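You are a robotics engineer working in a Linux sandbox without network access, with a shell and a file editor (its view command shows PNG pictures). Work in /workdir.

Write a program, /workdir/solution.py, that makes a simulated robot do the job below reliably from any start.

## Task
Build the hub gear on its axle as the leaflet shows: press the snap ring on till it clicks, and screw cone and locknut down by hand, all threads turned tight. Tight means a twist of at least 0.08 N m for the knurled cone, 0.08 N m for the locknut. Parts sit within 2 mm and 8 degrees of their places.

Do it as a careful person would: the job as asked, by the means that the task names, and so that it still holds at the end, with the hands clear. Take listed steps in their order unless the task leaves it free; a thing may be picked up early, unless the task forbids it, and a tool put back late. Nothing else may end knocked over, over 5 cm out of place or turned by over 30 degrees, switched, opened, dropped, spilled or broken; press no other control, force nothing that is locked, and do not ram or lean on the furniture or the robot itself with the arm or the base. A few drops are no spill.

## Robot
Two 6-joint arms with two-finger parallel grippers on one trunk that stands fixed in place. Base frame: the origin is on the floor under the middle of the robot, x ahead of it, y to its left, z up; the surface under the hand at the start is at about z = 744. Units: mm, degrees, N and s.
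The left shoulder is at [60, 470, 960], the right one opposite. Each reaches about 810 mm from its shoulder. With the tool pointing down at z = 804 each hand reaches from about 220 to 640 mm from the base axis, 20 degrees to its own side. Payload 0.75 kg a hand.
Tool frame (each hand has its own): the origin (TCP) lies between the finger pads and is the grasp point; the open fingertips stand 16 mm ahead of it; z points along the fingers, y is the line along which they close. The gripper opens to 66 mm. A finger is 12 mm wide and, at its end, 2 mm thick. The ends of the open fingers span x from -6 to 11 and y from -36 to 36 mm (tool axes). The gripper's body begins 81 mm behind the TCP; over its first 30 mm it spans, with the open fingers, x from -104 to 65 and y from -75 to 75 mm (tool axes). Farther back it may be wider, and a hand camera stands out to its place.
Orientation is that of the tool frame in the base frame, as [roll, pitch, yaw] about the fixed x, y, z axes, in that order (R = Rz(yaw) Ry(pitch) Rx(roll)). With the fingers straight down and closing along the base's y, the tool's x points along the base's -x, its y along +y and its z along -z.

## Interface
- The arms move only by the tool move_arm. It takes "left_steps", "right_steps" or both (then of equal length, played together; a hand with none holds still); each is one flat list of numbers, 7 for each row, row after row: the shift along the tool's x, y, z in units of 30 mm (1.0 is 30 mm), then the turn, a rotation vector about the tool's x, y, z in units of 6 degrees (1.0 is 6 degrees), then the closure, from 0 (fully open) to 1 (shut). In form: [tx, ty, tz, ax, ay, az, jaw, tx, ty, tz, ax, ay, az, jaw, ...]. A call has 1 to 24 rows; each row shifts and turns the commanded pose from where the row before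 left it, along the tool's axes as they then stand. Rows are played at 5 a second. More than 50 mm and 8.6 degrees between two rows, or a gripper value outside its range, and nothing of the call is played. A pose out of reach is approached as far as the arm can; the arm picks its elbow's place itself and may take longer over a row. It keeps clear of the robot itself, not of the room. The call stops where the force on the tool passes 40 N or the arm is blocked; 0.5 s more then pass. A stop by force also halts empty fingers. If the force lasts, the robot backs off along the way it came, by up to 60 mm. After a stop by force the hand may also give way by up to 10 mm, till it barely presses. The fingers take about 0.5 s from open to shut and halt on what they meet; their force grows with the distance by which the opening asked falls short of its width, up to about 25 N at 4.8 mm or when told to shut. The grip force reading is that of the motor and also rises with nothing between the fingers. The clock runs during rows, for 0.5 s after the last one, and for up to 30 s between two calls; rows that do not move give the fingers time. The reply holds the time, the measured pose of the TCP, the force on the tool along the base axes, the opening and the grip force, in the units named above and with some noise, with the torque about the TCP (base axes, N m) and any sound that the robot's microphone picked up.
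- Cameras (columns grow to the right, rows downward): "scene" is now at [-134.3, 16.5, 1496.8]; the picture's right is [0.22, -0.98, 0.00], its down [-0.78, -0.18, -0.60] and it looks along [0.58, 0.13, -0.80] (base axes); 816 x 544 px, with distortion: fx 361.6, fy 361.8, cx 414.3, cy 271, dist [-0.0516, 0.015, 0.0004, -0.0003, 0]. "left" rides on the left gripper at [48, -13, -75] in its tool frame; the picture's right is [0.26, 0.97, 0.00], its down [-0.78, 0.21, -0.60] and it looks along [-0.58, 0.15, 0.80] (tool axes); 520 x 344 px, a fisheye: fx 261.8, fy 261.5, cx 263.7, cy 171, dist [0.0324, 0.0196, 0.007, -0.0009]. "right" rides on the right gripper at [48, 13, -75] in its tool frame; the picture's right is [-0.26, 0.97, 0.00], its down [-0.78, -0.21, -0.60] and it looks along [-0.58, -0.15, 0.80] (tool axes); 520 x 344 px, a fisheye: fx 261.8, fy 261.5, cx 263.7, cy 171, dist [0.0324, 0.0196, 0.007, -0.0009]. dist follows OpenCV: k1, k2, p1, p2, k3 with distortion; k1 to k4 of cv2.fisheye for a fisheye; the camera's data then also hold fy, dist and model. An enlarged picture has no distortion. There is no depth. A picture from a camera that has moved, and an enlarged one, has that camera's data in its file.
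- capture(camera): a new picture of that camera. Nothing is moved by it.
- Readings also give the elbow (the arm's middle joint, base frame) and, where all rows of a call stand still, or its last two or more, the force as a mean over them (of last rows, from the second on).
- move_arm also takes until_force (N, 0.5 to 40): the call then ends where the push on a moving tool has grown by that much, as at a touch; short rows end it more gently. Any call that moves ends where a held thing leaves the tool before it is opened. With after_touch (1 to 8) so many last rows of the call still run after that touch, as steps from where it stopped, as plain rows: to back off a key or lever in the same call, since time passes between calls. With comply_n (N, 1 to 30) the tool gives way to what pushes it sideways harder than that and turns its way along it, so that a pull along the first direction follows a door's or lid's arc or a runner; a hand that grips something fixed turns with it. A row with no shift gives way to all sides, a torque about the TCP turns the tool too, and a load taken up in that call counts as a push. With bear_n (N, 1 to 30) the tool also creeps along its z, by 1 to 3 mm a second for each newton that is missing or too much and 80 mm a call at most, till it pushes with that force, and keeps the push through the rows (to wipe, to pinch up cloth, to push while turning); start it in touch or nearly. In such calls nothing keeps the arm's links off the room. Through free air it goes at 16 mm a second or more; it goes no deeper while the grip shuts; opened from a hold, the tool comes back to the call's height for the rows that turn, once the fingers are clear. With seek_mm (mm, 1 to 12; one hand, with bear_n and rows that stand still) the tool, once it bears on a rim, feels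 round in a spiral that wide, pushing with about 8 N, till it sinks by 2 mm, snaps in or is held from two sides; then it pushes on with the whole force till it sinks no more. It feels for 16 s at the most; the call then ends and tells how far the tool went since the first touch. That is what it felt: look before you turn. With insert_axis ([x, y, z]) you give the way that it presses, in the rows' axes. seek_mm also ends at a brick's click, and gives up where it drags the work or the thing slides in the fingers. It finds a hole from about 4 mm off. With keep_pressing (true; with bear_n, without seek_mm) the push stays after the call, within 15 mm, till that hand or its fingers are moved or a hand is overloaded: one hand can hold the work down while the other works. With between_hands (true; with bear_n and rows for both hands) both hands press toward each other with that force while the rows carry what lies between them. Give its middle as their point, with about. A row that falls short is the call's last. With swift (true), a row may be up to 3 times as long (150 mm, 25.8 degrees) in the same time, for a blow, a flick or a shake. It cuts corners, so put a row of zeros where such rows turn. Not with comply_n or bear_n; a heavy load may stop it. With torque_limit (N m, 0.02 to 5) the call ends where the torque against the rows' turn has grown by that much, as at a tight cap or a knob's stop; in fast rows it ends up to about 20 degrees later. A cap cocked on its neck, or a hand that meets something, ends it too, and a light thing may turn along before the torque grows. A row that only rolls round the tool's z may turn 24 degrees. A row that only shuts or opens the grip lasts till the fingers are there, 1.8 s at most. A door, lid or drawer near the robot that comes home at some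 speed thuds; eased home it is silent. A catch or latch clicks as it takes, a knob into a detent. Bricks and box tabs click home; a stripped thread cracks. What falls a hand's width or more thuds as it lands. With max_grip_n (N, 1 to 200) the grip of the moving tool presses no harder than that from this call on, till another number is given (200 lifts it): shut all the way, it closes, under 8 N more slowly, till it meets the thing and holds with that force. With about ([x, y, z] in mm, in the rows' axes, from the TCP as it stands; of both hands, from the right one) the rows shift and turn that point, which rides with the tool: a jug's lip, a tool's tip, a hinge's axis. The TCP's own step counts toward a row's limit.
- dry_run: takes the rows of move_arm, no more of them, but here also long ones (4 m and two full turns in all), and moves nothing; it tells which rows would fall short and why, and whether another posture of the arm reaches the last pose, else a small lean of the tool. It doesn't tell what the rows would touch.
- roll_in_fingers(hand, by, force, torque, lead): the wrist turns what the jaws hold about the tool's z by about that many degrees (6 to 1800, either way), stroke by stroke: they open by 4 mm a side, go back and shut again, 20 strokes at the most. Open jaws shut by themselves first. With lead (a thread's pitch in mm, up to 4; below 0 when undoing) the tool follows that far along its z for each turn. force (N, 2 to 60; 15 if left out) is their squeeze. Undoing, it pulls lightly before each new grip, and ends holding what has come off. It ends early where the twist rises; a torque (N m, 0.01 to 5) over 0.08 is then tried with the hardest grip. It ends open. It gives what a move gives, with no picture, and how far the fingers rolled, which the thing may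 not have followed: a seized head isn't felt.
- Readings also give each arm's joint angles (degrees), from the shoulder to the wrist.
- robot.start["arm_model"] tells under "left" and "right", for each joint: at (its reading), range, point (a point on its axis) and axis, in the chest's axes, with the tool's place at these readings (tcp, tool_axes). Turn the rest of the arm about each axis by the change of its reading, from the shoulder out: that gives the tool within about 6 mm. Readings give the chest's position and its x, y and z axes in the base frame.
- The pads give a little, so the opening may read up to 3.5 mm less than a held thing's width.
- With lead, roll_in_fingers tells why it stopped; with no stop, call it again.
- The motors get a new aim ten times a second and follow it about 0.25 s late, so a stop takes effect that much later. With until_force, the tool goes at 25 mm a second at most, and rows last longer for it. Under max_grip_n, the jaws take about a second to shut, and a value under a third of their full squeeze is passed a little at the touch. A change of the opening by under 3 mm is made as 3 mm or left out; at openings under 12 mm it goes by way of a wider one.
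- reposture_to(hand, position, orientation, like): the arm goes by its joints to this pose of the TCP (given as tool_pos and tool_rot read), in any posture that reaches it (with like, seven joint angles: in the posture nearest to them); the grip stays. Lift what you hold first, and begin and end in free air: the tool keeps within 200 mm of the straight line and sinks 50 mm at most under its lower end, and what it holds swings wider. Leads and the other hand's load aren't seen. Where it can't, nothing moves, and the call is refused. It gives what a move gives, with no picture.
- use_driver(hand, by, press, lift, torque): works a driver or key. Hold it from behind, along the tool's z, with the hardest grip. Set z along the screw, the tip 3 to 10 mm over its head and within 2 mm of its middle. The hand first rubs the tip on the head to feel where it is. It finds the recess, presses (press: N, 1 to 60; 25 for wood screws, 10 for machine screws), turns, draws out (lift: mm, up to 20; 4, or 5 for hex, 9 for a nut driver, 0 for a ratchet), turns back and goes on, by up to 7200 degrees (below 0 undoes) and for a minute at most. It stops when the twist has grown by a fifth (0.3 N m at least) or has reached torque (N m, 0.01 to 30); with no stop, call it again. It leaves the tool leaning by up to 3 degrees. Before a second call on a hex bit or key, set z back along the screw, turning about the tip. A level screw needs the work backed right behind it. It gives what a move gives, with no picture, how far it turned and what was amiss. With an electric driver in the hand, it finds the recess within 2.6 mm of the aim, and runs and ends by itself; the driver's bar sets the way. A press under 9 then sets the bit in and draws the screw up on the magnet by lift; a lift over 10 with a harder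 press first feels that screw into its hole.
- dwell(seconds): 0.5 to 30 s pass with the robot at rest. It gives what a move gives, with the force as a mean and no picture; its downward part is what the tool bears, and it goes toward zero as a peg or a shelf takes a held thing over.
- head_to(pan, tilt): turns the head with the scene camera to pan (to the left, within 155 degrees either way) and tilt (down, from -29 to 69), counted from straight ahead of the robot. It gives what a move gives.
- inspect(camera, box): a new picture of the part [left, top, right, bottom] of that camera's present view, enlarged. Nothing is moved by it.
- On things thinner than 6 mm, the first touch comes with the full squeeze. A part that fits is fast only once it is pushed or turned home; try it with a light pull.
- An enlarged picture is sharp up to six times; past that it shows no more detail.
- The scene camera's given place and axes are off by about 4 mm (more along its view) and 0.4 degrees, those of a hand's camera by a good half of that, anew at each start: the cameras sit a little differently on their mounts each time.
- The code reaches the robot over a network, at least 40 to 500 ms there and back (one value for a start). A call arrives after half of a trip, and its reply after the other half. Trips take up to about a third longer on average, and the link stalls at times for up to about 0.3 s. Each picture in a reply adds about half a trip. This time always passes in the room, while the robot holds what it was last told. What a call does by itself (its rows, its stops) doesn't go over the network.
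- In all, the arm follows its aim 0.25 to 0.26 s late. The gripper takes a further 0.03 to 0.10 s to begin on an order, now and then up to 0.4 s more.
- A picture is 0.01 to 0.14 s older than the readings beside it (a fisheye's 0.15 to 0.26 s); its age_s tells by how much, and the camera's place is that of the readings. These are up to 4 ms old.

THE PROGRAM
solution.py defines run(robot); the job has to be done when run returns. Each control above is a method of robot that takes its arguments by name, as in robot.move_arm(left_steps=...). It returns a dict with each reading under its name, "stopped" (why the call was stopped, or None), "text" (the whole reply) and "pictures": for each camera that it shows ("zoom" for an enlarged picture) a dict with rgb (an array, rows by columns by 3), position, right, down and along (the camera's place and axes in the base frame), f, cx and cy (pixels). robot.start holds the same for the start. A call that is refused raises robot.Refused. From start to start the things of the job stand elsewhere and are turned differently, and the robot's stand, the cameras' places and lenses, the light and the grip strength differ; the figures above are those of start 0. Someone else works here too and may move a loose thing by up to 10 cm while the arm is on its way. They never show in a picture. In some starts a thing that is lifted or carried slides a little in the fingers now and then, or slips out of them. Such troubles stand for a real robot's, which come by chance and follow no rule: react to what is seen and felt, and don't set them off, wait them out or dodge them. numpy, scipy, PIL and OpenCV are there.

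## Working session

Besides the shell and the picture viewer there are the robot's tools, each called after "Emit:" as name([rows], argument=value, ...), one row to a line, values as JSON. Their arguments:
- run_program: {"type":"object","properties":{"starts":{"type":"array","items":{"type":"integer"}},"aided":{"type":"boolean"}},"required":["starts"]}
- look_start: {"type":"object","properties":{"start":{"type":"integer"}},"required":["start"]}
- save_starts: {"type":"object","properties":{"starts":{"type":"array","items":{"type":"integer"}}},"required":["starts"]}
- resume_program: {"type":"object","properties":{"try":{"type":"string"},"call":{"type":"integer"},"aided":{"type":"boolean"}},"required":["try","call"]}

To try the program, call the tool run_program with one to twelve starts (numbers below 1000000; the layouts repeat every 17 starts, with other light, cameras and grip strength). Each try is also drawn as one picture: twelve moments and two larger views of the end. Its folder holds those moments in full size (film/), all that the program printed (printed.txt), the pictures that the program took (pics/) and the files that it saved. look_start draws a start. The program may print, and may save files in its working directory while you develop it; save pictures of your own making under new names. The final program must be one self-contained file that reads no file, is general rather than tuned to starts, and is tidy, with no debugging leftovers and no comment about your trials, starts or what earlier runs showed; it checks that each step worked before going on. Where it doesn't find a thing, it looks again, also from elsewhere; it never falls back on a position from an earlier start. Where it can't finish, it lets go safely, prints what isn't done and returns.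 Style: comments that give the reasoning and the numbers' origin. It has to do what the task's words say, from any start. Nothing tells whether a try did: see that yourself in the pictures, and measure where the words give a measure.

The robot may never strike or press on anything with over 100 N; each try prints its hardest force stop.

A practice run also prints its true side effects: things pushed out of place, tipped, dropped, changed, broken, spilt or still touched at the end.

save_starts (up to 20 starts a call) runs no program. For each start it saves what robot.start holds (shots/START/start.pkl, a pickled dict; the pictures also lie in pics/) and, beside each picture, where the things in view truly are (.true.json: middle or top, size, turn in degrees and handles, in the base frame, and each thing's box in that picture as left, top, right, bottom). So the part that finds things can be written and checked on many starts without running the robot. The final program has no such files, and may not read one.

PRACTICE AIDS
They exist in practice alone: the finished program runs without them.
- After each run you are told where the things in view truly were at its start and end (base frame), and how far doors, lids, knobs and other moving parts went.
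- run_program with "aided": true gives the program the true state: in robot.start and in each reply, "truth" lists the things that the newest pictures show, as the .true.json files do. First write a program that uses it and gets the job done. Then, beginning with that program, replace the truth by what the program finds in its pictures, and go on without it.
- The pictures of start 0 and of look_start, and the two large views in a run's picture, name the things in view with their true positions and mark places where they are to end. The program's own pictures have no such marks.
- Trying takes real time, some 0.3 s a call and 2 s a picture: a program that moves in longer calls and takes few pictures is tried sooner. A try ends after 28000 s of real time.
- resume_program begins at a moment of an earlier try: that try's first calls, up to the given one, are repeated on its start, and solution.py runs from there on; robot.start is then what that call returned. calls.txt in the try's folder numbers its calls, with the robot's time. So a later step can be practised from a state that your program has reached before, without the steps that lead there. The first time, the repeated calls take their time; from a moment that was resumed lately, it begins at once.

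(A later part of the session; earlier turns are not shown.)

```bash
cd /workdir; cat src/30_shapes.py src/60_bench.py
```

```text
# ---------------------------------------------------------------------------------------------
# The kit. Sizes were measured in calibrated close-ups. A part's frame has its origin in the
# middle of its underside and z along its axis.
# ---------------------------------------------------------------------------------------------

AXLE_TOP, AXLE_RADIUS, SUN_TOP = 116.0, 4.75, 54.4
PIN_CIRCLE = 16.9
PAWL = np.array([(7.47, -3.32), (7.47, -0.62), (-4.4, 3.22), (-7.38, 1.98), (-7.38, -2.06), (-5.44, -3.32)])
POCKET = np.array([(7.8, 13.77), (7.8, 17.0), (-4.5, 21.0), (-7.81, 19.58), (-7.81, 15.21), (-5.64, 13.77)])
POCKET_RADIUS = 17.45        # where the pawl's outline has equal play on all sides of the pocket
PLATE, SHAFT, END = 1, 2, 3  # tags: the base plate, the shaft with the sun, the axle's threaded end


def rectangle(a, b):
    return np.array([[a, b], [-a, b], [-a, -b], [a, -b]], float)


def teeth(count, root, tip, root_width, tip_width, phase=0.0):
    corners = ((root, -root_width), (tip, -tip_width), (tip, tip_width), (root, root_width))
    return np.array([polar(r, phase + k * 360 / count + w / 2 / r / DEG)[:2]
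                     for k in range(count) for r, w in corners])


def axle_shape():
    s = Shape().outline(rectangle(31.75, 31.75), 3.8, PLATE, 2).prism(rectangle(31.75, 31.75), 0, 3.8)
    s.outline(rectangle(13.9, 17.8), 24, PLATE, 2).prism(rectangle(13.9, 17.8), 0, 24)
    for corner in rectangle(25, 25):
        s.circle(3.96, 4.86, corner, PLATE)
    s.circle(13.05, 25.5, tag=PLATE).tube(0, 13.05, 24, 25.5)
    s.barrel(9.35, 27, 43, tag=SHAFT).tube(0, 9.35, 24, 44).tube(0, 8.5, 44, SUN_TOP)
    s.barrel(4.69, 57, 94, tag=SHAFT).tube(0, 4.69, 44, AXLE_TOP - 0.9)
    return s.circle(4.07, AXLE_TOP, tag=END, step=0.6).barrel(4.73, 97, 114, tag=END)


def cage_shape():
    s = Shape().circle(15.35, 5).circle(9.63, 5).circle(15.35, 1.46).circle(9.63, 1.46).tube(9.63, 15.35, 1.46, 5)
    for k in range(10):
        s.circle(2.27, 5, polar(12.5, 36 * k)[:2], tag=1)
    return s


def carrier_shape():
    s = Shape().circle(29, 10).circle(9.74, 10).circle(29, 0.5).barrel(29, 1, 9).tube(9.74, 29, 0.5, 10)
    for k in range(3):
        s.circle(3.13, 10, polar(PIN_CIRCLE, 90 + 120 * k)[:2], step=0.5)
    return s


def pin_shape():
    return Shape().circle(2.1, 20).circle(3, 19).circle(3, 1).barrel(3, 1, 19).tube(0, 3, 1, 19).tube(0, 2.1, 0, 20)


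def planet_shape():
    s = Shape().circle(3.79, 10, step=0.5).circle(3.17, 9.37).tube(3.17, 8.4, 0, 9.37).tube(3.79, 7.3, 0, 10)
    return s.outline(teeth(21, 7.38, 8.46, 1.66, 1.3), 10, tag=1, step=0.6).barrel(9.0, 1, 9, tag=1)


def gear_ring_shape():
    s = Shape().circle(29, 17).circle(29, 0.5).barrel(29, 1, 16).circle(24, 22).circle(24, 17)
    s.circle(11.3, 22).circle(11.3, 17).circle(5.92, 17).tube(5.92, 29, 0.5, 17).tube(11.3, 24, 10, 22)
    return s.outline(POCKET, 22, step=0.5).outline(-POCKET, 22, step=0.5)


def pawl_shape():
    s = Shape().outline(PAWL, 13, step=0.5).outline(PAWL, 0.9, step=0.8).prism(PAWL, 0.9, 13)
    for x, y in PAWL:
        s.line([x, y, 1], [x, y, 12.5])
    return s


def clutch_shape():
    s = Shape().circle(4.94, 12, step=0.6).circle(11, 0.86).barrel(11, 1, 8).tube(4.94, 11, 0.86, 8).tube(4.94, 7.5, 0, 12)
    for a in range(0, 360, 90):
        R = rot_z(a)
        s.circle(11, 12, span=(a - 15, a + 15), step=0.6).circle(7.5, 12, span=(a + 26, a + 64), step=0.6)
        s.circle(11, 8.05, span=(a + 18, a + 72), step=0.6)
        s.prism([(R @ [x, y, 0])[:2] for x in (6, 10.5) for y in (-3.17, 3.17)], 1, 12)
        for y in (-3.17, 3.17):
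            s.line(R @ [7, y, 12], R @ [10.5, y, 12], step=0.5).line(R @ [10.53, y, 12], R @ [10.53, y, 8.2], step=0.7)
    return s


def ball_ring_shape():
    s = Shape().circle(29, 15.8).circle(29, 0.5).barrel(29, 1, 15).circle(21, 18).circle(16.5, 18)
    return s.circle(16.1, 15).circle(9.55, 15).tube(9.55, 29, 0.5, 15).tube(16.5, 21, 10, 18)


def driver_shape():
    s = Shape().circle(4.92, 22, step=0.6).circle(21, 12).circle(21, 8).barrel(17.2, 12.5, 20.5)
    s.tube(4.9, 21, 8, 12).tube(4.9, 15, 0, 22).tube(4.9, 17.2, 12, 21)
    for a in (90, 210, 330):
        R = rot_z(a)
        s.circle(16.3, 22, span=(a + 13, a + 107)).circle(17.2, 21.1, span=(a + 13, a + 107))
        s.circle(17.2, 12, span=(a + 13, a + 107)).line(R @ [15.05, -3.25, 22], R @ [15.05, 3.25, 22], step=0.4)
        for y in (-3.25, 3.25):
            s.line(R @ [15.05, y, 22], R @ [15.95, y, 22], step=0.3).line(R @ [16.92, y, 21], R @ [16.92, y, 12.5], step=0.8)
    return s


def dust_ring_shape():
    return Shape().circle(27, 3).circle(17.34, 3).circle(27, 0).tube(17.34, 27, 0, 3)


def sprocket_shape():
    s = Shape().tube(17.31, 22.36, 0, 3)
    for k in range(13):
        R, between = rot_z(180 + k * 360 / 13), rot_z(180 + (k + 0.5) * 360 / 13)
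        s.line(R @ [28.8, -1.8, 3], R @ [28.8, 1.8, 3], step=0.8).line(between @ [22.36, -0.8, 3], between @ [22.36, 0.8, 3])
        s.prism([(R @ [x, side * y, 0])[:2] for x, y in ((22, 2.9), (28.8, 1.8)) for side in (-1, 1)], 0, 3)
        for side in (-1, 1):
            s.line(R @ [28.8, side * 1.8, 3], R @ [24.44, side * 2.5, 3], step=0.8)
    for a in (90, 210, 330):
        R = rot_z(a)
        s.circle(17.31, 3, span=(a + 10, a + 110)).line(R @ [15.24, -2.73, 3], R @ [15.24, 2.73, 3], step=0.3)
        for y in (-2.73, 2.73):
            s.line(R @ [15.24, y, 3], R @ [17, y, 3], step=0.3)
    return s


def snap_ring_shape():
    return Shape().circle(20.33, 1.25).circle(17.74, 1.25).tube(18.2, 19.9, 0.3, 2.2)


def cone_shape():
    s = Shape().circle(11.8, 8).circle(5.36, 8, step=0.6).circle(4.95, 7.56)
    return s.circle(12.1, 0.4).barrel(12.15, 1, 7).tube(4.95, 11.8, 0.4, 7.56).tube(5.36, 11.8, 0.4, 8)


def nut_shape():
    corners = np.array([polar(9.82, 60 * k)[:2] for k in range(6)])
    s = Shape().circle(5.73, 8, step=0.6).circle(4.95, 7.25).outline(corners, 0.4).tube(4.95, 8.5, 0.4, 7.25)
    for k, (x, y) in enumerate(corners):
        R = rot_z(60 * k + 30)
        s.line([x, y, 1], [x, y, 7], step=0.7).line(R @ [8.5, -2.3, 8], R @ [8.5, 2.3, 8], step=0.5)
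        s.circle(8.82, 8, span=(60 * k - 13, 60 * k + 13), step=0.6)
        s.prism([(R @ [u, v, 0])[:2] for u, v in ((6, 3.4), (6, -3.4), (8.5, 4.9), (8.5, -4.9))], 0.4, 7.3)
    return s


def all_round(width, count=60, first=0.0):
    """Grips on a part: the hand's bearing in the part's frame, the width, and the point gripped."""
    return [(first + k * 360 / count, width, (0, 0)) for k in range(count)]


class Kind:
    """A kind of part.
    period: its look repeats every so many degrees about its axis (0: it is round).
    turn: it may be built in turned by any multiple of this.
    face: the ring (inner radius, outer radius, height) that shows its tone from above.
    tip: how high over its underside the fingers end when they hold it.
    posts: upright cylinders (x, y, radius, top) that hold it, for keeping clear of it."""

    def __init__(self, name, count, shape, radius, height, period, turn, tone, face, tip, grips, posts=None):
        self.name, self.count, self.shape, self.radius, self.height = name, count, shape, radius, height
        self.period, self.turn, self.tone, self.face, self.tip, self.grips = period, turn, tone, face, tip, grips
        self.posts = np.array(posts or [(0, 0, radius, height)], float)


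AXLE = axle_shape()
CAGE = Kind("ball cage", 2, cage_shape(), 15.4, 6, 36, 36, "brass", (10, 15, 5), 2.2, all_round(30.7))
CARRIER = Kind("planet carrier", 1, carrier_shape(), 29, 10, 120, 120, "black", (11, 28, 10), 3.5, all_round(58))
PIN = Kind("planet pin", 3, pin_shape(), 3, 20, 0, 6, "steel", (0, 2.6, 20), 13.5, all_round(6))
PLANET = Kind("planet gear", 3, planet_shape(), 9.1, 10, 360 / 21, 6, "steel", (4, 8, 10), 4, all_round(17))
GEAR_RING = Kind("gear ring", 1, gear_ring_shape(), 29, 22, 180, 180, "blue", (12, 28, 19), 9, all_round(58),
                 [(0, 0, 29, 17), (0, 0, 24, 22)])
# A pawl is held by its ends or, only to be laid elsewhere, by its sides.
PAWL_KIND = Kind("pawl", 2, pawl_shape(), 8.2, 13, 360, 360, "black", (0, 4, 8), 8.5,
                 [(0, 6.5, (-3, -0.1)), (90, 14.85, (0, -1.3)), (180, 6.5, (-3, -0.1)), (270, 14.85, (0, -1.3))],
                 [(-4.3, -0.1, 3.7, 13), (0, -0.8, 3.2, 13), (5, -1.7, 3, 13)])
CLUTCH = Kind("bronze clutch", 1, clutch_shape(), 11, 12, 90, 90, "bronze", (5.5, 10.5, 10), 5.5, all_round(22))
BALL_RING = Kind("ball ring", 1, ball_ring_shape(), 29, 18, 0, 6, "steel", (11, 28, 16), 8, all_round(58),
                 [(0, 0, 29, 16), (0, 0, 21, 18)])
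DRIVER = Kind("sprocket driver", 1, driver_shape(), 21, 22, 120, 120, "steel", (6, 17, 21), 15, all_round(34.4),
              [(0, 0, 21, 12), (0, 0, 17.2, 22)])
DUST_RING = Kind("dust ring", 1, dust_ring_shape(), 27, 3, 0, 6, "black", (18, 26.5, 3), 0, all_round(54))
# With 13 teeth, each finger meets a tooth only where the grip lies a quarter of a pitch off one.
SPROCKET = Kind("three-lug sprocket", 1, sprocket_shape(), 28.8, 3, 360, 360, "steel", (17.5, 24, 3), 0,
                all_round(57.4, 26, 90 + 90 / 13))
SNAP_RING = Kind("snap ring", 1, snap_ring_shape(), 20.3, 2.5, 0, 360, "brass", (17.8, 20.2, 2), -0.5, all_round(40.6))
CONE = Kind("knurled cone", 1, cone_shape(), 12.2, 8, 0, 6, "blue", (5.5, 11.8, 8), 2.5, all_round(24.3))
NUT = Kind("locknut", 1, nut_shape(), 9.8, 8, 60, 60, "steel", (5.7, 8.8, 8), 2.5, all_round(17, 6))
KINDS = (CAGE, CARRIER, PIN, PLANET, GEAR_RING, PAWL_KIND, CLUTCH, BALL_RING, DRIVER, DUST_RING, SPROCKET,
         SNAP_RING, CONE, NUT)

# The kit's mat is one piece with the axle stand and the pegs that parts are laid out on. In the
# axle's frame: its extent in x and y, and for each peg the kind it is for, x, y, the radius and
# height of its seat, and the radius and height of its stub.
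MAT = ((-183, 143), (-197, 197))
PEGS = [(CAGE, -98, 168, 13.5, 6, 9.3, 9), (CAGE, -98, 105, 13.5, 6, 9.3, 9), (CARRIER, -23, 118, 14, 4, 9.3, 9),
        (PIN, -160, 170, 8.5, 4, 0, 0), (PIN, -160, 127, 8.5, 4, 0, 0), (PIN, -160, 83.5, 8.5, 4, 0, 0),
        (PLANET, -161, 32, 6.3, 4, 2.7, 9), (PLANET, -161, -18, 6.3, 4, 2.7, 9), (PLANET, -161, -68, 6.3, 4, 2.7, 9),
        (CLUTCH, -98, 41.5, 8, 4, 4.3, 9), (CONE, -98, -22, 9, 4, 4.3, 9), (NUT, -98, -84, 7, 4, 4.3, 9),
        (DRIVER, -26, -112, 8.5, 4, 4.3, 12), (DUST_RING, 59, -165, 21, 8, 16.8, 11),
        (SPROCKET, 105, -70, 21, 9.5, 14.7, 12.5), (SNAP_RING, -98, -160, 18, 9.7, 17.2, 12)]

PADS = np.array([2.75, 0.0, 16.0])  # midway between the middles of the 10 mm wide fingertips (tool frame)


def fingers_shape(width):
    """Both fingers at this opening, with the edges that their own camera shows cleanly. They are
    toed in by 5.5 degrees, so they grip with their very ends."""
    s = Shape()
    inner = width / 2 - 0.43 + 0.3 * (66 - width) / 46
    for side in (-1, 1):
        end, middle, root = (np.array([[x, side * (inner + y), z] for x, y in corners]) for z, corners in (
            (16, ((-2.25, 0), (7.75, 0), (7.75, 1), (-2.25, 1))),
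            (-30, ((-18.5, 4.4), (22.9, 4.4), (16.5, 22.4), (-18.5, 19.4))),
            (-50, ((-25, 6.4), (33, 6.4), (27, 28), (-25, 28)))))
        s.block(np.vstack([end, middle])).block(np.vstack([middle, root])).line(end[0], end[1], step=0.5)
        for k in (0, 2):
            s.line(end[k], end[k] + 0.8 * (middle[k] - end[k]), step=0.7)
    return s


# ---------------------------------------------------------------------------------------------
# The bench as it is known, and the choice of grips that keep the hand clear of all that is on it.
# ---------------------------------------------------------------------------------------------

TILTS = np.array([-20, -10, -4, 2, 8, 14, 20, 26, 32, 38, 45])
PLATFORM = (180, 838)  # the front edge (x) and top (z) of the plate that the arms stand on
AXLE_POSTS = [(0, 0, 44, 5), (0, 0, 22.6, 24), (0, 0, 13.1, 25.5), (0, 0, 9.4, 44), (0, 0, 9.1, SUN_TOP),
              (0, 0, AXLE_RADIUS, AXLE_TOP)]


def hand_points(width):
    """Points on the outside of the hand at this opening (tool frame), from its outlines in pictures."""
    points = []
    levels = np.array([(-74, -23, 23, 8, 28), (-48, -27, 33, 6.6, 28), (-30, -19, 23, 4.4, 24), (0, -9, 12.5, 1.2, 10),
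                       (16.2, -2.3, 7.7, -0.4, 1.4)])
    for z in (16.2, 14, 11, 8, 4, 0, -5, -10, -16, -23, -30, -39, -48, -60, -72):
        x0, x1, inner, outer = (np.interp(z, levels[:, 0], levels[:, k]) for k in range(1, 5))
        for y in (inner, outer):
            points += [(x, side * (width / 2 + y), z) for x in np.linspace(x0, x1, int((x1 - x0) / 6) + 3) for side in (-1, 1)]
    for xs, ys, z in (((-22, 22), (-77, 77), -75), ((40, 65), (-24, 24), -65), ((65, 65), (-24, 24), -90),
                      ((-110, -45), (-25, 25), -90), ((-110, -110), (-25, 25), -130)):
        points += [(x, y, z) for x in np.arange(xs[0], xs[1] + 1, 11) for y in np.arange(ys[0], ys[1] + 1, 9.6)]
    return np.array(points)


def opening_for(width, gap=5.0):
    """Below 12 mm the jaws would go by way of a wider opening anyway."""
    return float(np.clip(width + 2 * gap, 14, OPENING))


def grip_pose(kind, grip, tilt):
    """The tool's pose in the part's frame. A tilted finger is put on with its lower corner."""
    bearing, _, point = grip
    R = hand_rotation(bearing, tilt)
    return pose([*point, kind.tip] - R @ (PADS + [np.clip(tilt / 10, -2.5, 2.5), 0, 0]), R)


class Part:
    def __init__(self, kind):
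        self.kind, self.T, self.built = kind, None, False


class Bench:
    def __init__(self, axle):
        self.axle = axle
        self.parts = [Part(kind) for kind in KINDS for _ in range(kind.count)]

    def known(self, but=None):
        return [p for p in self.parts if p.T is not None and p is not but]

    def hiders(self, view, point, radius, but=None):
        """The things that may stand between a camera and what lies within a radius of a point."""
        eye = view.camera[:3, 3]

        def near(middle, size):
            t = np.clip((middle - eye) @ (point - eye) / norm(point - eye) ** 2, 0, 1)
            return norm(eye + t * (point - eye) - middle) < size + radius

        things = [(p.kind.shape, p.T, 0.3) for p in self.known(but) if near(p.T[:3, 3], p.kind.radius + p.kind.height)]
        return things + [(AXLE, self.axle, 0.3)] * bool(near(apply(self.axle, [0, 0, 50]), 75))

    def posts(self, but=None):
        rows = [(*apply(self.axle, [x, y, 0])[:2], r, self.axle[2, 3] + top) for x, y, r, top in AXLE_POSTS]
        for _, x, y, radius, seat, stub, top in PEGS:
            at = apply(self.axle, [x, y, 0])
            rows += [(*at[:2], radius, at[2] + seat), (*at[:2], stub, at[2] + top)]
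        for p in self.known(but):
            slope = math.sin(lean_of(p.T) * DEG)
            for x, y, r, top in p.kind.posts:
                at = apply(p.T, [x, y, top / 2])
                rows.append((*at[:2], r + top / 2 * slope + 1.5 * (not p.built), at[2] + top / 2 + r * slope))
        return np.array(rows)

    def clearance(self, points, but=None):
        """For each set of points, its least distance from anything. Grazing a top does less harm than
        running into a side, and heights are known well, so a mm above a top counts as three."""
        points = np.asarray(points, np.float32)
        local = (points - self.axle[:3, 3]) @ self.axle[:3, :3]
        x, y, z = np.moveaxis(local, -1, 0)
        least = 2 * z + 1
        least = np.minimum(least, (165 + 0.55 * z - x) / 1.15)  # the leaflets lean back by 30 degrees
        least = np.minimum(least, np.maximum(y - MAT[1][0] + 30, z - 25))  # the other kit, to the right
        least = np.minimum(least, np.maximum(points[..., 0] - PLATFORM[0], points[..., 2] - PLATFORM[1]))
        low, high = points.reshape(-1, 3).min(0) - 10, points.reshape(-1, 3).max(0) + 10
        for px, py, r, top in self.posts(but):
            if low[0] - r < px < high[0] + r and low[1] - r < py < high[1] + r and top > low[2]:
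                near = points[..., 2] < top + 5
                p = points[near]
                least[near] = np.minimum(least[near], np.maximum(np.hypot(p[:, 0] - px, p[:, 1] - py) - r, 2 * (p[:, 2] - top) + 1))
        return least.min(-1)

    def grip_costs(self, arms, part, T, rise, lifts=(0,), gap=5.0):
        """How bad each (arm, grip, tilt) is for a part that stands at T, and by how much the part
        has to stay above T for it. The hand has to be able to rise straight up from there."""
        kind = part.kind
        tools = T @ np.array([[grip_pose(kind, grip, tilt) for tilt in TILTS] for grip in kind.grips])
        risen = tools + pose([0, 0, rise]) - np.eye(4)
        rooms = np.array([np.minimum(arm.room(tools), arm.room(risen)) for arm in arms])
        # A stretched arm lands less precisely.
        stretch = np.array([np.nan_to_num(75 - joints(arm.side, tools)[..., 2]).clip(0) / 30 for arm in arms])
        cost, lift = np.full(tools.shape[:2], np.inf), np.zeros(tools.shape[:2])
        widths = np.array([grip[1] for grip in kind.grips])[:, None]
        for width in np.unique(widths):
            use = (rooms.max(0) > 0) & (widths == width)
            if not use.any():
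                continue
            hand = np.vstack([hand_points(width), hand_points(opening_for(width, gap))[:140]])
            cloud = hand @ np.swapaxes(tools[use][:, :3, :3], 1, 2) + tools[use][:, None, :3, 3]
            for height in lifts:
                clear = self.clearance(cloud + height * UP, part)
                new = np.where(clear > 1, 5 / np.clip(clear, 1, 10) + 0.25 * height, np.inf)
                lift[use] = np.where(new < cost[use], height, lift[use])
                cost[use] = np.minimum(new, cost[use])
        cost = cost + 8 / (np.clip(rooms, 0, 30) + 3) + ((TILTS - 2) / 30) ** 2 + stretch ** 2 / 2
        return np.where(rooms > 0, cost, np.inf), lift
```

```bash
cd /workdir; cat src/20_vision.py src/55_finding.py
```

```text
# ---------------------------------------------------------------------------------------------
# Seeing. Each thing is a wire model; its pose is found by laying the wires on the picture's
# edges. This needs no colour thresholds, so the light and the cameras' colour casts matter little.
# ---------------------------------------------------------------------------------------------

class Shape:
    """Edges to look for, and the solids that can hide them, in the thing's own frame."""

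    def __init__(self):
        self.points, self.tangents = np.zeros((0, 3)), np.zeros((0, 3))
        self.tags = np.zeros(0, int)
        self.barrels, self.tubes, self.blocks = [], [], []

    def _edge(self, points, tangents, tag):
        self.points = np.vstack([self.points, points])
        self.tangents = np.vstack([self.tangents, unit(tangents)])
        self.tags = np.append(self.tags, np.full(len(points), tag))
        return self

    def circle(self, radius, z, at=(0, 0), tag=0, span=(0, 360), step=1.0):
        count = max(6, int(np.clip(2 * math.pi * radius / step, 28, 120) * (span[1] - span[0]) / 360))
        a = (span[0] + (np.arange(count) + 0.5) / count * (span[1] - span[0])) * DEG
        c, s = np.cos(a), np.sin(a)
        return self._edge(np.stack([at[0] + radius * c, at[1] + radius * s, 0 * a + z], 1),
                          np.stack([-s, c, 0 * a], 1), tag)

    def line(self, a, b, tag=0, step=1.0):
        a, b = np.asarray(a, float), np.asarray(b, float)
        count = max(1, int(round(norm(b - a) / step)))
        t = (np.arange(count)[:, None] + 0.5) / count
        return self._edge(a + t * (b - a), np.tile(b - a, (count, 1)), tag)

    def outline(self, corners, z, tag=0, step=1.0):
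        for a, b in zip(corners, np.roll(corners, -1, 0)):
            self.line([a[0], a[1], z], [b[0], b[1], z], tag, step)
        return self

    def barrel(self, radius, z0, z1, at=(0, 0), tag=0):
        """A cylinder's two side contours, which depend on where it is seen from."""
        self.barrels.append((radius, z0, z1, np.asarray(at, float), tag))
        return self

    def tube(self, inner, outer, z0, z1, at=(0, 0)):
        self.tubes.append((inner, outer, z0, z1, np.asarray(at, float)))
        return self

    def block(self, corners):
        """A convex solid, kept as its faces' planes."""
        self.blocks.append(ConvexHull(np.asarray(corners, float)).equations)
        return self

    def prism(self, corners, z0, z1):
        return self.block([[x, y, z] for x, y in corners for z in (z0, z1)])

    def edges(self, eye):
        points, tangents, tags = [self.points], [self.tangents], [self.tags]
        for radius, z0, z1, at, tag in self.barrels:
            way = eye[:2] - at
            if norm(way) > 1.2 * radius:
                count = int(np.clip((z1 - z0) / 0.8, 3, 30))
                z = z0 + (np.arange(count) + 0.5) / count * (z1 - z0)
                for side in (-1, 1):
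                    foot = polar(radius, heading(way) + side * math.acos(radius / norm(way)) / DEG)
                    points.append(foot + [at[0], at[1], 0] + z[:, None] * UP)
                    tangents.append(np.tile(UP, (count, 1)))
                    tags.append(np.full(count, tag))
        return np.vstack(points), np.vstack(tangents), np.concatenate(tags)

    def hides(self, points, eye, grow):
        """Which points lie behind one of the solids, these being grown by so many mm."""
        way = eye - points
        hidden = np.zeros(len(points), bool)
        rise = np.where(np.abs(way[:, 2]) < 1e-6, 1e-6, way[:, 2])
        for inner, outer, z0, z1, at in self.tubes:
            ta, tb = (z0 - grow - points[:, 2]) / rise, (z1 + grow - points[:, 2]) / rise
            t0, t1 = np.maximum(np.minimum(ta, tb), 0), np.minimum(np.maximum(ta, tb), 1)
            p, w = points[:, :2] - at, way[:, :2]
            nearest = np.minimum(np.maximum(-(p * w).sum(1) / ((w * w).sum(1) + 1e-9), t0), t1)
            r0, r1, least = (np.linalg.norm(p + t[:, None] * w, axis=1) for t in (t0, t1, nearest))
            hidden |= (t0 < t1) & (least < outer + grow) & (np.maximum(r0, r1) > inner - grow - (inner == 0))
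        for planes in self.blocks:
            out, rate = points @ planes[:, :3].T + planes[:, 3] - grow, way @ planes[:, :3].T
            t = -out / np.where(np.abs(rate) < 1e-9, 1e-9, rate)
            hidden |= np.where(rate < 0, t, 0).max(1).clip(0) < np.where(rate >= 0, t, 1).min(1).clip(None, 1)
        return hidden


class View:
    """An enlarged picture (it has no distortion) with the pose that its camera is taken to have."""

    def __init__(self, picture, camera=None):
        self.camera = camera_pose(picture) if camera is None else camera
        self.f, self.centre = picture["f"], np.array([picture["cx"], picture["cy"]])
        self.rgb = np.asarray(picture["rgb"], np.float32)
        self.size = np.array(self.rgb.shape[1::-1])
        # The square root evens out the contrast of dark and of bright parts.
        self.image = cv2.GaussianBlur(16 * np.sqrt(self.rgb + 8), (0, 0), 0.8)
        self._fields = {}

    def project(self, points):
        p = (np.asarray(points, float) - self.camera[:3, 3]) @ self.camera[:3, :3]
        return self.f * p[..., :2] / np.maximum(p[..., 2:], 1.0) + self.centre

    def ray(self, pixel):
        return self.camera[:3, :3] @ np.append((np.asarray(pixel) - self.centre) / self.f, 1)

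    def on_level(self, pixel, z):
        way = self.ray(pixel)
        return self.camera[:3, 3] + way * (z - self.camera[2, 3]) / way[2]

    def scale(self, point):
        """Pixels per mm at a point."""
        return self.f / max(1.0, (point - self.camera[:3, 3]) @ self.camera[:3, 2])

    def inside(self, pixels, margin=3):
        return ((pixels > margin) & (pixels < self.size - 1 - margin)).all(-1)

    def sample(self, pixels, image=None):
        pixels = np.asarray(pixels, np.float32)
        flat = pixels.reshape(len(pixels), -1, 2)
        got = cv2.remap(self.image if image is None else image, flat[..., 0], flat[..., 1],
                        cv2.INTER_LINEAR, borderMode=cv2.BORDER_REPLICATE)
        return got.reshape(pixels.shape[:-1] + (-1,))

    def field(self, shrink):
        if shrink not in self._fields:
            small = cv2.resize(self.image, None, fx=1 / shrink, fy=1 / shrink, interpolation=cv2.INTER_AREA)
            self._fields[shrink] = edge_field(small)
        return self._fields[shrink]

    def visible(self, shape, T, others=(), tags=None):
        """The shape's edge points (base frame) that nothing hides, with their tangents."""
        eye = apply(inverse(T), self.camera[:3, 3])
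        points, tangents, tag = shape.edges(eye)
        keep = ~shape.hides(points, eye, -0.08)
        if tags is not None:
            keep &= np.isin(tag, tags)
        points, tangents, tag = apply(T, points[keep]), tangents[keep] @ T[:3, :3].T, tag[keep]
        keep = (points - self.camera[:3, 3]) @ self.camera[:3, 2] > 10
        for other, place, grow in others:
            back = inverse(place)
            keep &= ~other.hides(apply(back, points), apply(back, self.camera[:3, 3]), grow)
        return points[keep], tangents[keep], tag[keep]

    def normals(self, points, tangents):
        pixels = self.project(points)
        along = unit(self.project(points + 0.1 * tangents) - pixels)
        return pixels, np.stack([-along[:, 1], along[:, 0]], 1)


def camera_pose(picture):
    u, _, vt = np.linalg.svd(np.stack([picture[k] for k in ("right", "down", "along")], 1))
    return pose(picture["position"], u @ vt)


def edge_field(image, floor=2.5):
    """Each pixel's edge direction as a doubled angle, so that dark-to-light and light-to-dark
    count alike. Its length saturates, so a faint true edge counts about as much as a glaring one."""
    gx, gy = (cv2.Sobel(image, cv2.CV_32F, *d, scale=1 / 8) for d in ((1, 0), (0, 1)))
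    xx, yy, xy = (gx * gx).mean(2), (gy * gy).mean(2), (gx * gy).mean(2)
    return np.dstack([xx - yy, 2 * xy]) / (xx + yy + floor ** 2)[..., None]


def doubled(normals):
    return np.stack([normals[:, 0] ** 2 - normals[:, 1] ** 2, 2 * normals[:, 0] * normals[:, 1]], 1)


def slide_scores(field, pixels, normals, reach):
    """How well the edges fit for every shift of up to so many pixels."""
    low = np.floor(pixels.min(0)).astype(int)
    cell = np.round(pixels - low).astype(int)
    pattern = np.zeros((cell[:, 1].max() + 1, cell[:, 0].max() + 1, 2), np.float32)
    np.add.at(pattern, (cell[:, 1], cell[:, 0]), doubled(normals) / len(pixels))
    move = np.float32([[1, 0, reach - low[0]], [0, 1, reach - low[1]]])
    window = cv2.warpAffine(field, move, (pattern.shape[1] + 2 * reach, pattern.shape[0] + 2 * reach),
                            flags=cv2.INTER_NEAREST)
    return cv2.matchTemplate(window, pattern, cv2.TM_CCORR)


def slide(view, shape, guesses, reach_mm, others=(), tags=None, shrink=2):
    """The best of the guessed poses, each shifted across the line of sight to where it fits best."""
    best = (-1.0, guesses[0])
    for T in guesses:
        points, tangents, _ = view.visible(shape, T, others, tags)
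        if len(points) < 8:
            continue
        middle = points.mean(0)
        scale = view.scale(middle)
        reach = int(reach_mm * scale / shrink) + 1
        pixels, normals = view.normals(points, tangents)
        keep = view.inside(pixels, -reach * shrink)
        if keep.sum() < 8:
            continue
        scores = slide_scores(view.field(shrink), (pixels[keep] + 0.5) / shrink - 0.5, normals[keep], reach)
        row, column = np.unravel_index(scores.argmax(), scores.shape)
        if scores[row, column] > best[0]:
            shift = view.camera[:3, :2] @ [column - reach, row - reach] * shrink / scale
            best = (float(scores[row, column]), shifted(T, shift))
    return best


def agreement(view, shape, T, others=()):
    """How well the picture's edges run along the shape's: about 0.8 at best and 0 by chance."""
    pixels, normals = view.normals(*view.visible(shape, T, others)[:2])
    keep = view.inside(pixels)
    if keep.sum() < 8:
        return 0.0
    shrink = 1 if view.scale(T[:3, 3]) < 5 else 2
    found = view.sample((pixels[keep] + 0.5) / shrink - 0.5, view.field(shrink))
    return float((found * doubled(normals[keep])).sum(1).mean())


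def nearest_edges(view, pixels, normals, reach):
    """Along each normal: the offset of the likeliest edge, and that edge's strength."""
    steps = np.arange(-math.ceil(reach) - 2, math.ceil(reach) + 2.1, 0.5)
    along = np.stack([normals[:, 1], -normals[:, 0]], 1)
    line = pixels[:, None] + steps[None, :, None] * normals[:, None]
    profile = sum(view.sample(line + k * along[:, None]) for k in (-1.5, 0, 1.5)) / 3
    slope = np.sqrt(((profile[:, 2:] - profile[:, :-2]) ** 2).mean(2))
    steps, mid = steps[2:-2], slope[:, 1:-1]
    peak = (mid >= slope[:, :-2]) & (mid > slope[:, 2:])
    merit = peak * mid / (mid + 6) * np.exp(-0.5 * (steps / (0.7 * reach)) ** 2)
    k, rows = merit.argmax(1), np.arange(len(pixels))
    a, b, c = slope[rows, k], slope[rows, k + 1], slope[rows, k + 2]
    offset = steps[k] + 0.25 * np.clip((a - c) / np.minimum(a - 2 * b + c, -1e-6), -1, 1)
    return offset, b * peak[rows, k]


class Fit:
    """A fitted pose, with the share of the edges that were found and the pose's covariance
    (shift of the thing's origin in mm, then turn about it in degrees; base axes)."""

    def __init__(self, T, share=0.0, count=0, info=None, prior=None):
        self.T, self.share, self.count = T, share, count
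        self.info = np.zeros((6, 6)) if info is None else info
        self.cov = np.eye(6) * 1e4 if prior is None else np.linalg.inv(self.info + prior)


def spread(shift, lean, yaw, height=None):
    """The information matrix of a guess with these standard deviations."""
    return np.diag(1 / np.array([shift, shift, shift if height is None else height, lean, lean, yaw]) ** 2)


def pose_step(T, start):
    return np.append(T[:3, 3] - start[:3, 3], rotvec(T[:3, :3] @ start[:3, :3].T))


def stepped(T, step):
    return pose(T[:3, 3] + step[:3], rot(step[3:]) @ T[:3, :3])


def refine(sights, shape, T, prior, expected=None, tags=None, reaches=(8, 5, 3, 3, 2, 2)):
    """Robust least squares of a shape's pose on the edges in one or more (view, hiders) pairs.
    The prior is the information matrix of the expected pose."""
    expected = T if expected is None else expected
    fit = Fit(T)
    for reach in reaches:
        rows, offsets, strengths = [], [], []
        for view, others in sights:
            points, tangents, _ = view.visible(shape, T, others, tags)
            pixels, normals = view.normals(points, tangents)
            keep = view.inside(pixels)
            if keep.any():
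                points, pixels, normals = points[keep], pixels[keep], normals[keep]
                offset, strength = nearest_edges(view, pixels, normals, reach)
                rate = np.stack([((view.project(points + 0.01 * e) - pixels) * normals).sum(1) / 0.01
                                 for e in np.eye(3)], 1)
                rows.append(np.hstack([rate, np.cross(points - T[:3, 3], rate) * DEG]))
                offsets.append(offset)
                strengths.append(strength)
        if sum(map(len, rows)) < 8:
            return Fit(T)
        J, offset, strength = np.vstack(rows), np.concatenate(offsets), np.concatenate(strengths)
        # Neighbouring points share their errors (bevels, glints), so one counts as 1.5 px.
        trust = strength ** 2 / (strength ** 2 + 2.5 ** 2) / 1.5 ** 2
        step = np.zeros(6)
        for _ in range(4):
            weight = trust * np.clip(1 - ((offset - J @ step) / (0.9 * reach)) ** 2, 0, 1) ** 2
            info = J.T @ (J * weight[:, None])
            step = np.linalg.solve(info + prior, J.T @ (weight * offset) - prior @ pose_step(T, expected))
        T = stepped(T, step)
        found = (np.abs(offset - J @ step) < 1.0) & (strength > 1.5)
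        fit = Fit(T, float(found.mean()), int(found.sum()), info, prior)
    return fit


# ---------------------------------------------------------------------------------------------
# Finding things. Colour says where a thing might be; its edges decide whether it is there.
# ---------------------------------------------------------------------------------------------

# Log ratios red/green and green/blue, and log brightness, all relative to the mat, so that the
# light and the camera's cast drop out: mean and spread, measured on the kit.
TONES = {"mat": ((0, 0, -0.15), (0.06, 0.09, 0.35)), "steel": ((-0.2, -0.26, 0.3), (0.07, 0.09, 0.35)),
         "black": ((-0.19, -0.29, -1.1), (0.13, 0.17, 0.4)), "blue": ((-0.6, -0.65, -0.4), (0.2, 0.2, 0.5)),
         "brass": ((0, 0.6, 0), (0.12, 0.3, 0.45)), "bronze": ((0.35, 0.55, -0.25), (0.14, 0.3, 0.4))}


def level_grid(frame, xs, ys, z, step):
    x, y = np.meshgrid(np.arange(*xs, step), np.arange(*ys, step), indexing="ij")
    return apply(frame, np.stack([x, y, 0 * x + z], -1))


def tone_maps(view, axle):
    """For each tone, how likely each pixel of a wide view is to have it."""
    pixels = view.project(level_grid(axle, *MAT, 0, 4).reshape(-1, 3))
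    pixels = pixels[view.inside(pixels)]
    if len(pixels) < 50:
        return None
    rgb = cv2.GaussianBlur(view.rgb, (0, 0), 1.0) + 6
    colours = view.sample(pixels, rgb)
    brown = colours[(colours[:, 0] > 1.1 * colours[:, 1]) & (colours[:, 1] > 1.15 * colours[:, 2])]
    if len(brown) < 50:
        return None
    d = np.log(rgb / np.median(brown, 0))
    features = np.dstack([d[..., 0] - d[..., 1], d[..., 1] - d[..., 2], d.mean(2)])
    likes = {name: np.exp(-0.5 * (((features - mean) / scatter) ** 2).sum(2)).astype(np.float32)
             for name, (mean, scatter) in TONES.items()}
    total = sum(likes.values()) + 0.01
    return {name: like / total for name, like in likes.items()}


def find_axle(view):
    """The axle stand is the teal plate that has the bare axle on it and brown mat around it."""
    r, g, b = np.moveaxis(np.log(cv2.GaussianBlur(view.rgb, (0, 0), 1.5) + 6), 2, 0)
    _, _, stats, middles = cv2.connectedComponentsWithStats(((g - r > 0.2) & (b - r > 0.35)).astype(np.uint8))
    best = (0.45, None)
    for area, middle in zip(stats[1:, cv2.CC_STAT_AREA], middles[1:]):
        point = view.on_level(middle, TABLE)
        if not 600 < area / view.scale(point) ** 2 < 12000:
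            continue
        around = view.project([point + polar(65, a) for a in range(0, 360, 10)])
        red, green, _ = np.median(view.sample(around, view.rgb), 0)
        if red > 1.08 * green:
            _, T = slide(view, AXLE, [pose(point, rot_z(a)) for a in range(-40, 41, 4)], 25, shrink=1)
            T[:3, 3] = view.on_level(view.project(T[:3, 3]), TABLE)
            T = refine([(view, ())], AXLE, T, spread(10, 0.3, 4, 0.01), reaches=(3, 2, 2)).T
            score = agreement(view, AXLE, T)
            if score > best[0]:
                best = (score, pose(T[:3, 3], rot_z(yaw_of(T))))
    return best[1]


def resting_poses(kind, point, axle, doubt):
    """The ways in which a part can rest near a point: on the mat, on its peg, or leaning on a peg."""
    poses = [pose([point[0], point[1], axle[2, 3]])]
    for owner, x, y, radius, seat, _, _ in PEGS:
        peg = apply(axle, [x, y, 0])
        way = poses[0][:3, 3] - peg
        if owner is kind and norm(way) < doubt + 8:
            poses.append(shifted(poses[0], seat * UP))
        if radius - doubt < norm(way) < radius + kind.radius + doubt and kind not in (PIN, PAWL_KIND):
            lean = min(math.atan2(seat, norm(way) - radius + kind.radius) / DEG, 25)
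            poses.append(turned(poses[0], lean * np.cross(UP, unit(way)), poses[0][:3, 3] + kind.radius * unit(way)))
    return poses


def can_rest(kind, T, axle):
    """A part that lies level is either centred on its peg or clear of all pegs."""
    on_peg, through_peg = False, False
    for owner, x, y, radius, seat, _, _ in PEGS:
        way = T[:3, 3] - apply(axle, [x, y, 0])
        on_peg |= owner is kind and norm(way[:2]) < 4
        through_peg |= norm(way[:2]) < radius + 0.4 * kind.radius
    return lean_of(T) > 4 or (on_peg if T[2, 3] > axle[2, 3] + 2.5 else not through_peg)


def yawed(kind, poses, step=1.5):
    """Each of the poses in so many yaws that the part's rim moves by about `step` mm between them."""
    count = max(1, round(kind.period * DEG * kind.radius / step))
    return [T @ pose(rotation=rot_z(k * kind.period / count)) for T in poses for k in range(count)]


def ring_filter(inner, outer):
    """Responds with 1 to a ring of one tone whose hole and surroundings have other tones."""
    r = np.hypot(*np.mgrid[-1:1:(2 * int(outer + 6) + 1) * 1j, -1:1:(2 * int(outer + 6) + 1) * 1j]) * int(outer + 6)
    ring, rest = (r >= inner) & (r <= outer), ((r > outer + 2.5) & (r < outer + 6)) | (r < inner - 3)
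    return (ring / ring.sum() - rest / rest.sum()).astype(np.float32)


def spot(view, axle, kinds, hiders=()):
    """Candidates for parts of these kinds in a wide view, as (merit, kind, pose)."""
    tones, found = tone_maps(view, axle), []
    if tones is None:
        return found
    shrink = max(1, round(view.scale(view.on_level(view.size / 2, TABLE)) / 2.5))
    for kind in kinds:
        inner, outer, z = kind.face
        grid = level_grid(axle, *(np.add(span, (-50, 50)) for span in MAT), z + 3, 1.0)
        pixels = view.project(grid)
        top = view.sample(pixels, tones[kind.tone])[..., 0] * view.inside(pixels, 0)
        response = cv2.filter2D(top, -1, ring_filter(inner, outer), borderType=cv2.BORDER_CONSTANT)
        response *= view.inside(pixels, 0.8 * outer * view.scale(axle[:3, 3]))
        for _ in range(12 if kind is PIN else kind.count + 3):
            cell = np.unravel_index(response.argmax(), response.shape)
            colour = float(response[cell])
            if colour < 0.2:
                break
            cv2.circle(response, (int(cell[1]), int(cell[0])), int(outer + 4), 0, -1)
            T = locate(view, kind, view.on_level(pixels[cell], axle[2, 3] + z), axle, hiders, 5, shrink)
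            found.append((agreement(view, kind.shape, T, hiders) + 0.4 * colour, kind, T))
    return found


def locate(view, kind, point, axle, hiders, doubt, shrink):
    """The best pose of a part that rests within `doubt` mm of a point."""
    best = (-1.0, pose(point))
    for rest in resting_poses(kind, point, axle, doubt):
        _, T = slide(view, kind.shape, yawed(kind, [rest], 2.5), doubt, hiders, shrink=shrink)
        T[:3, 3] = view.on_level(view.project(T[:3, 3]), rest[2, 3])
        flat = lean_of(rest) < 1
        T = refine([(view, hiders)], kind.shape, T, spread(3, 1 if flat else 4, 8, 0.5 if flat else 1),
                   reaches=np.array([3, 2, 1.5]) * shrink).T
        score = agreement(view, kind.shape, T, hiders) - 0.2 * (not can_rest(kind, T, axle))
        if score > best[0]:
            best = (score, T)
    return best[1]
```

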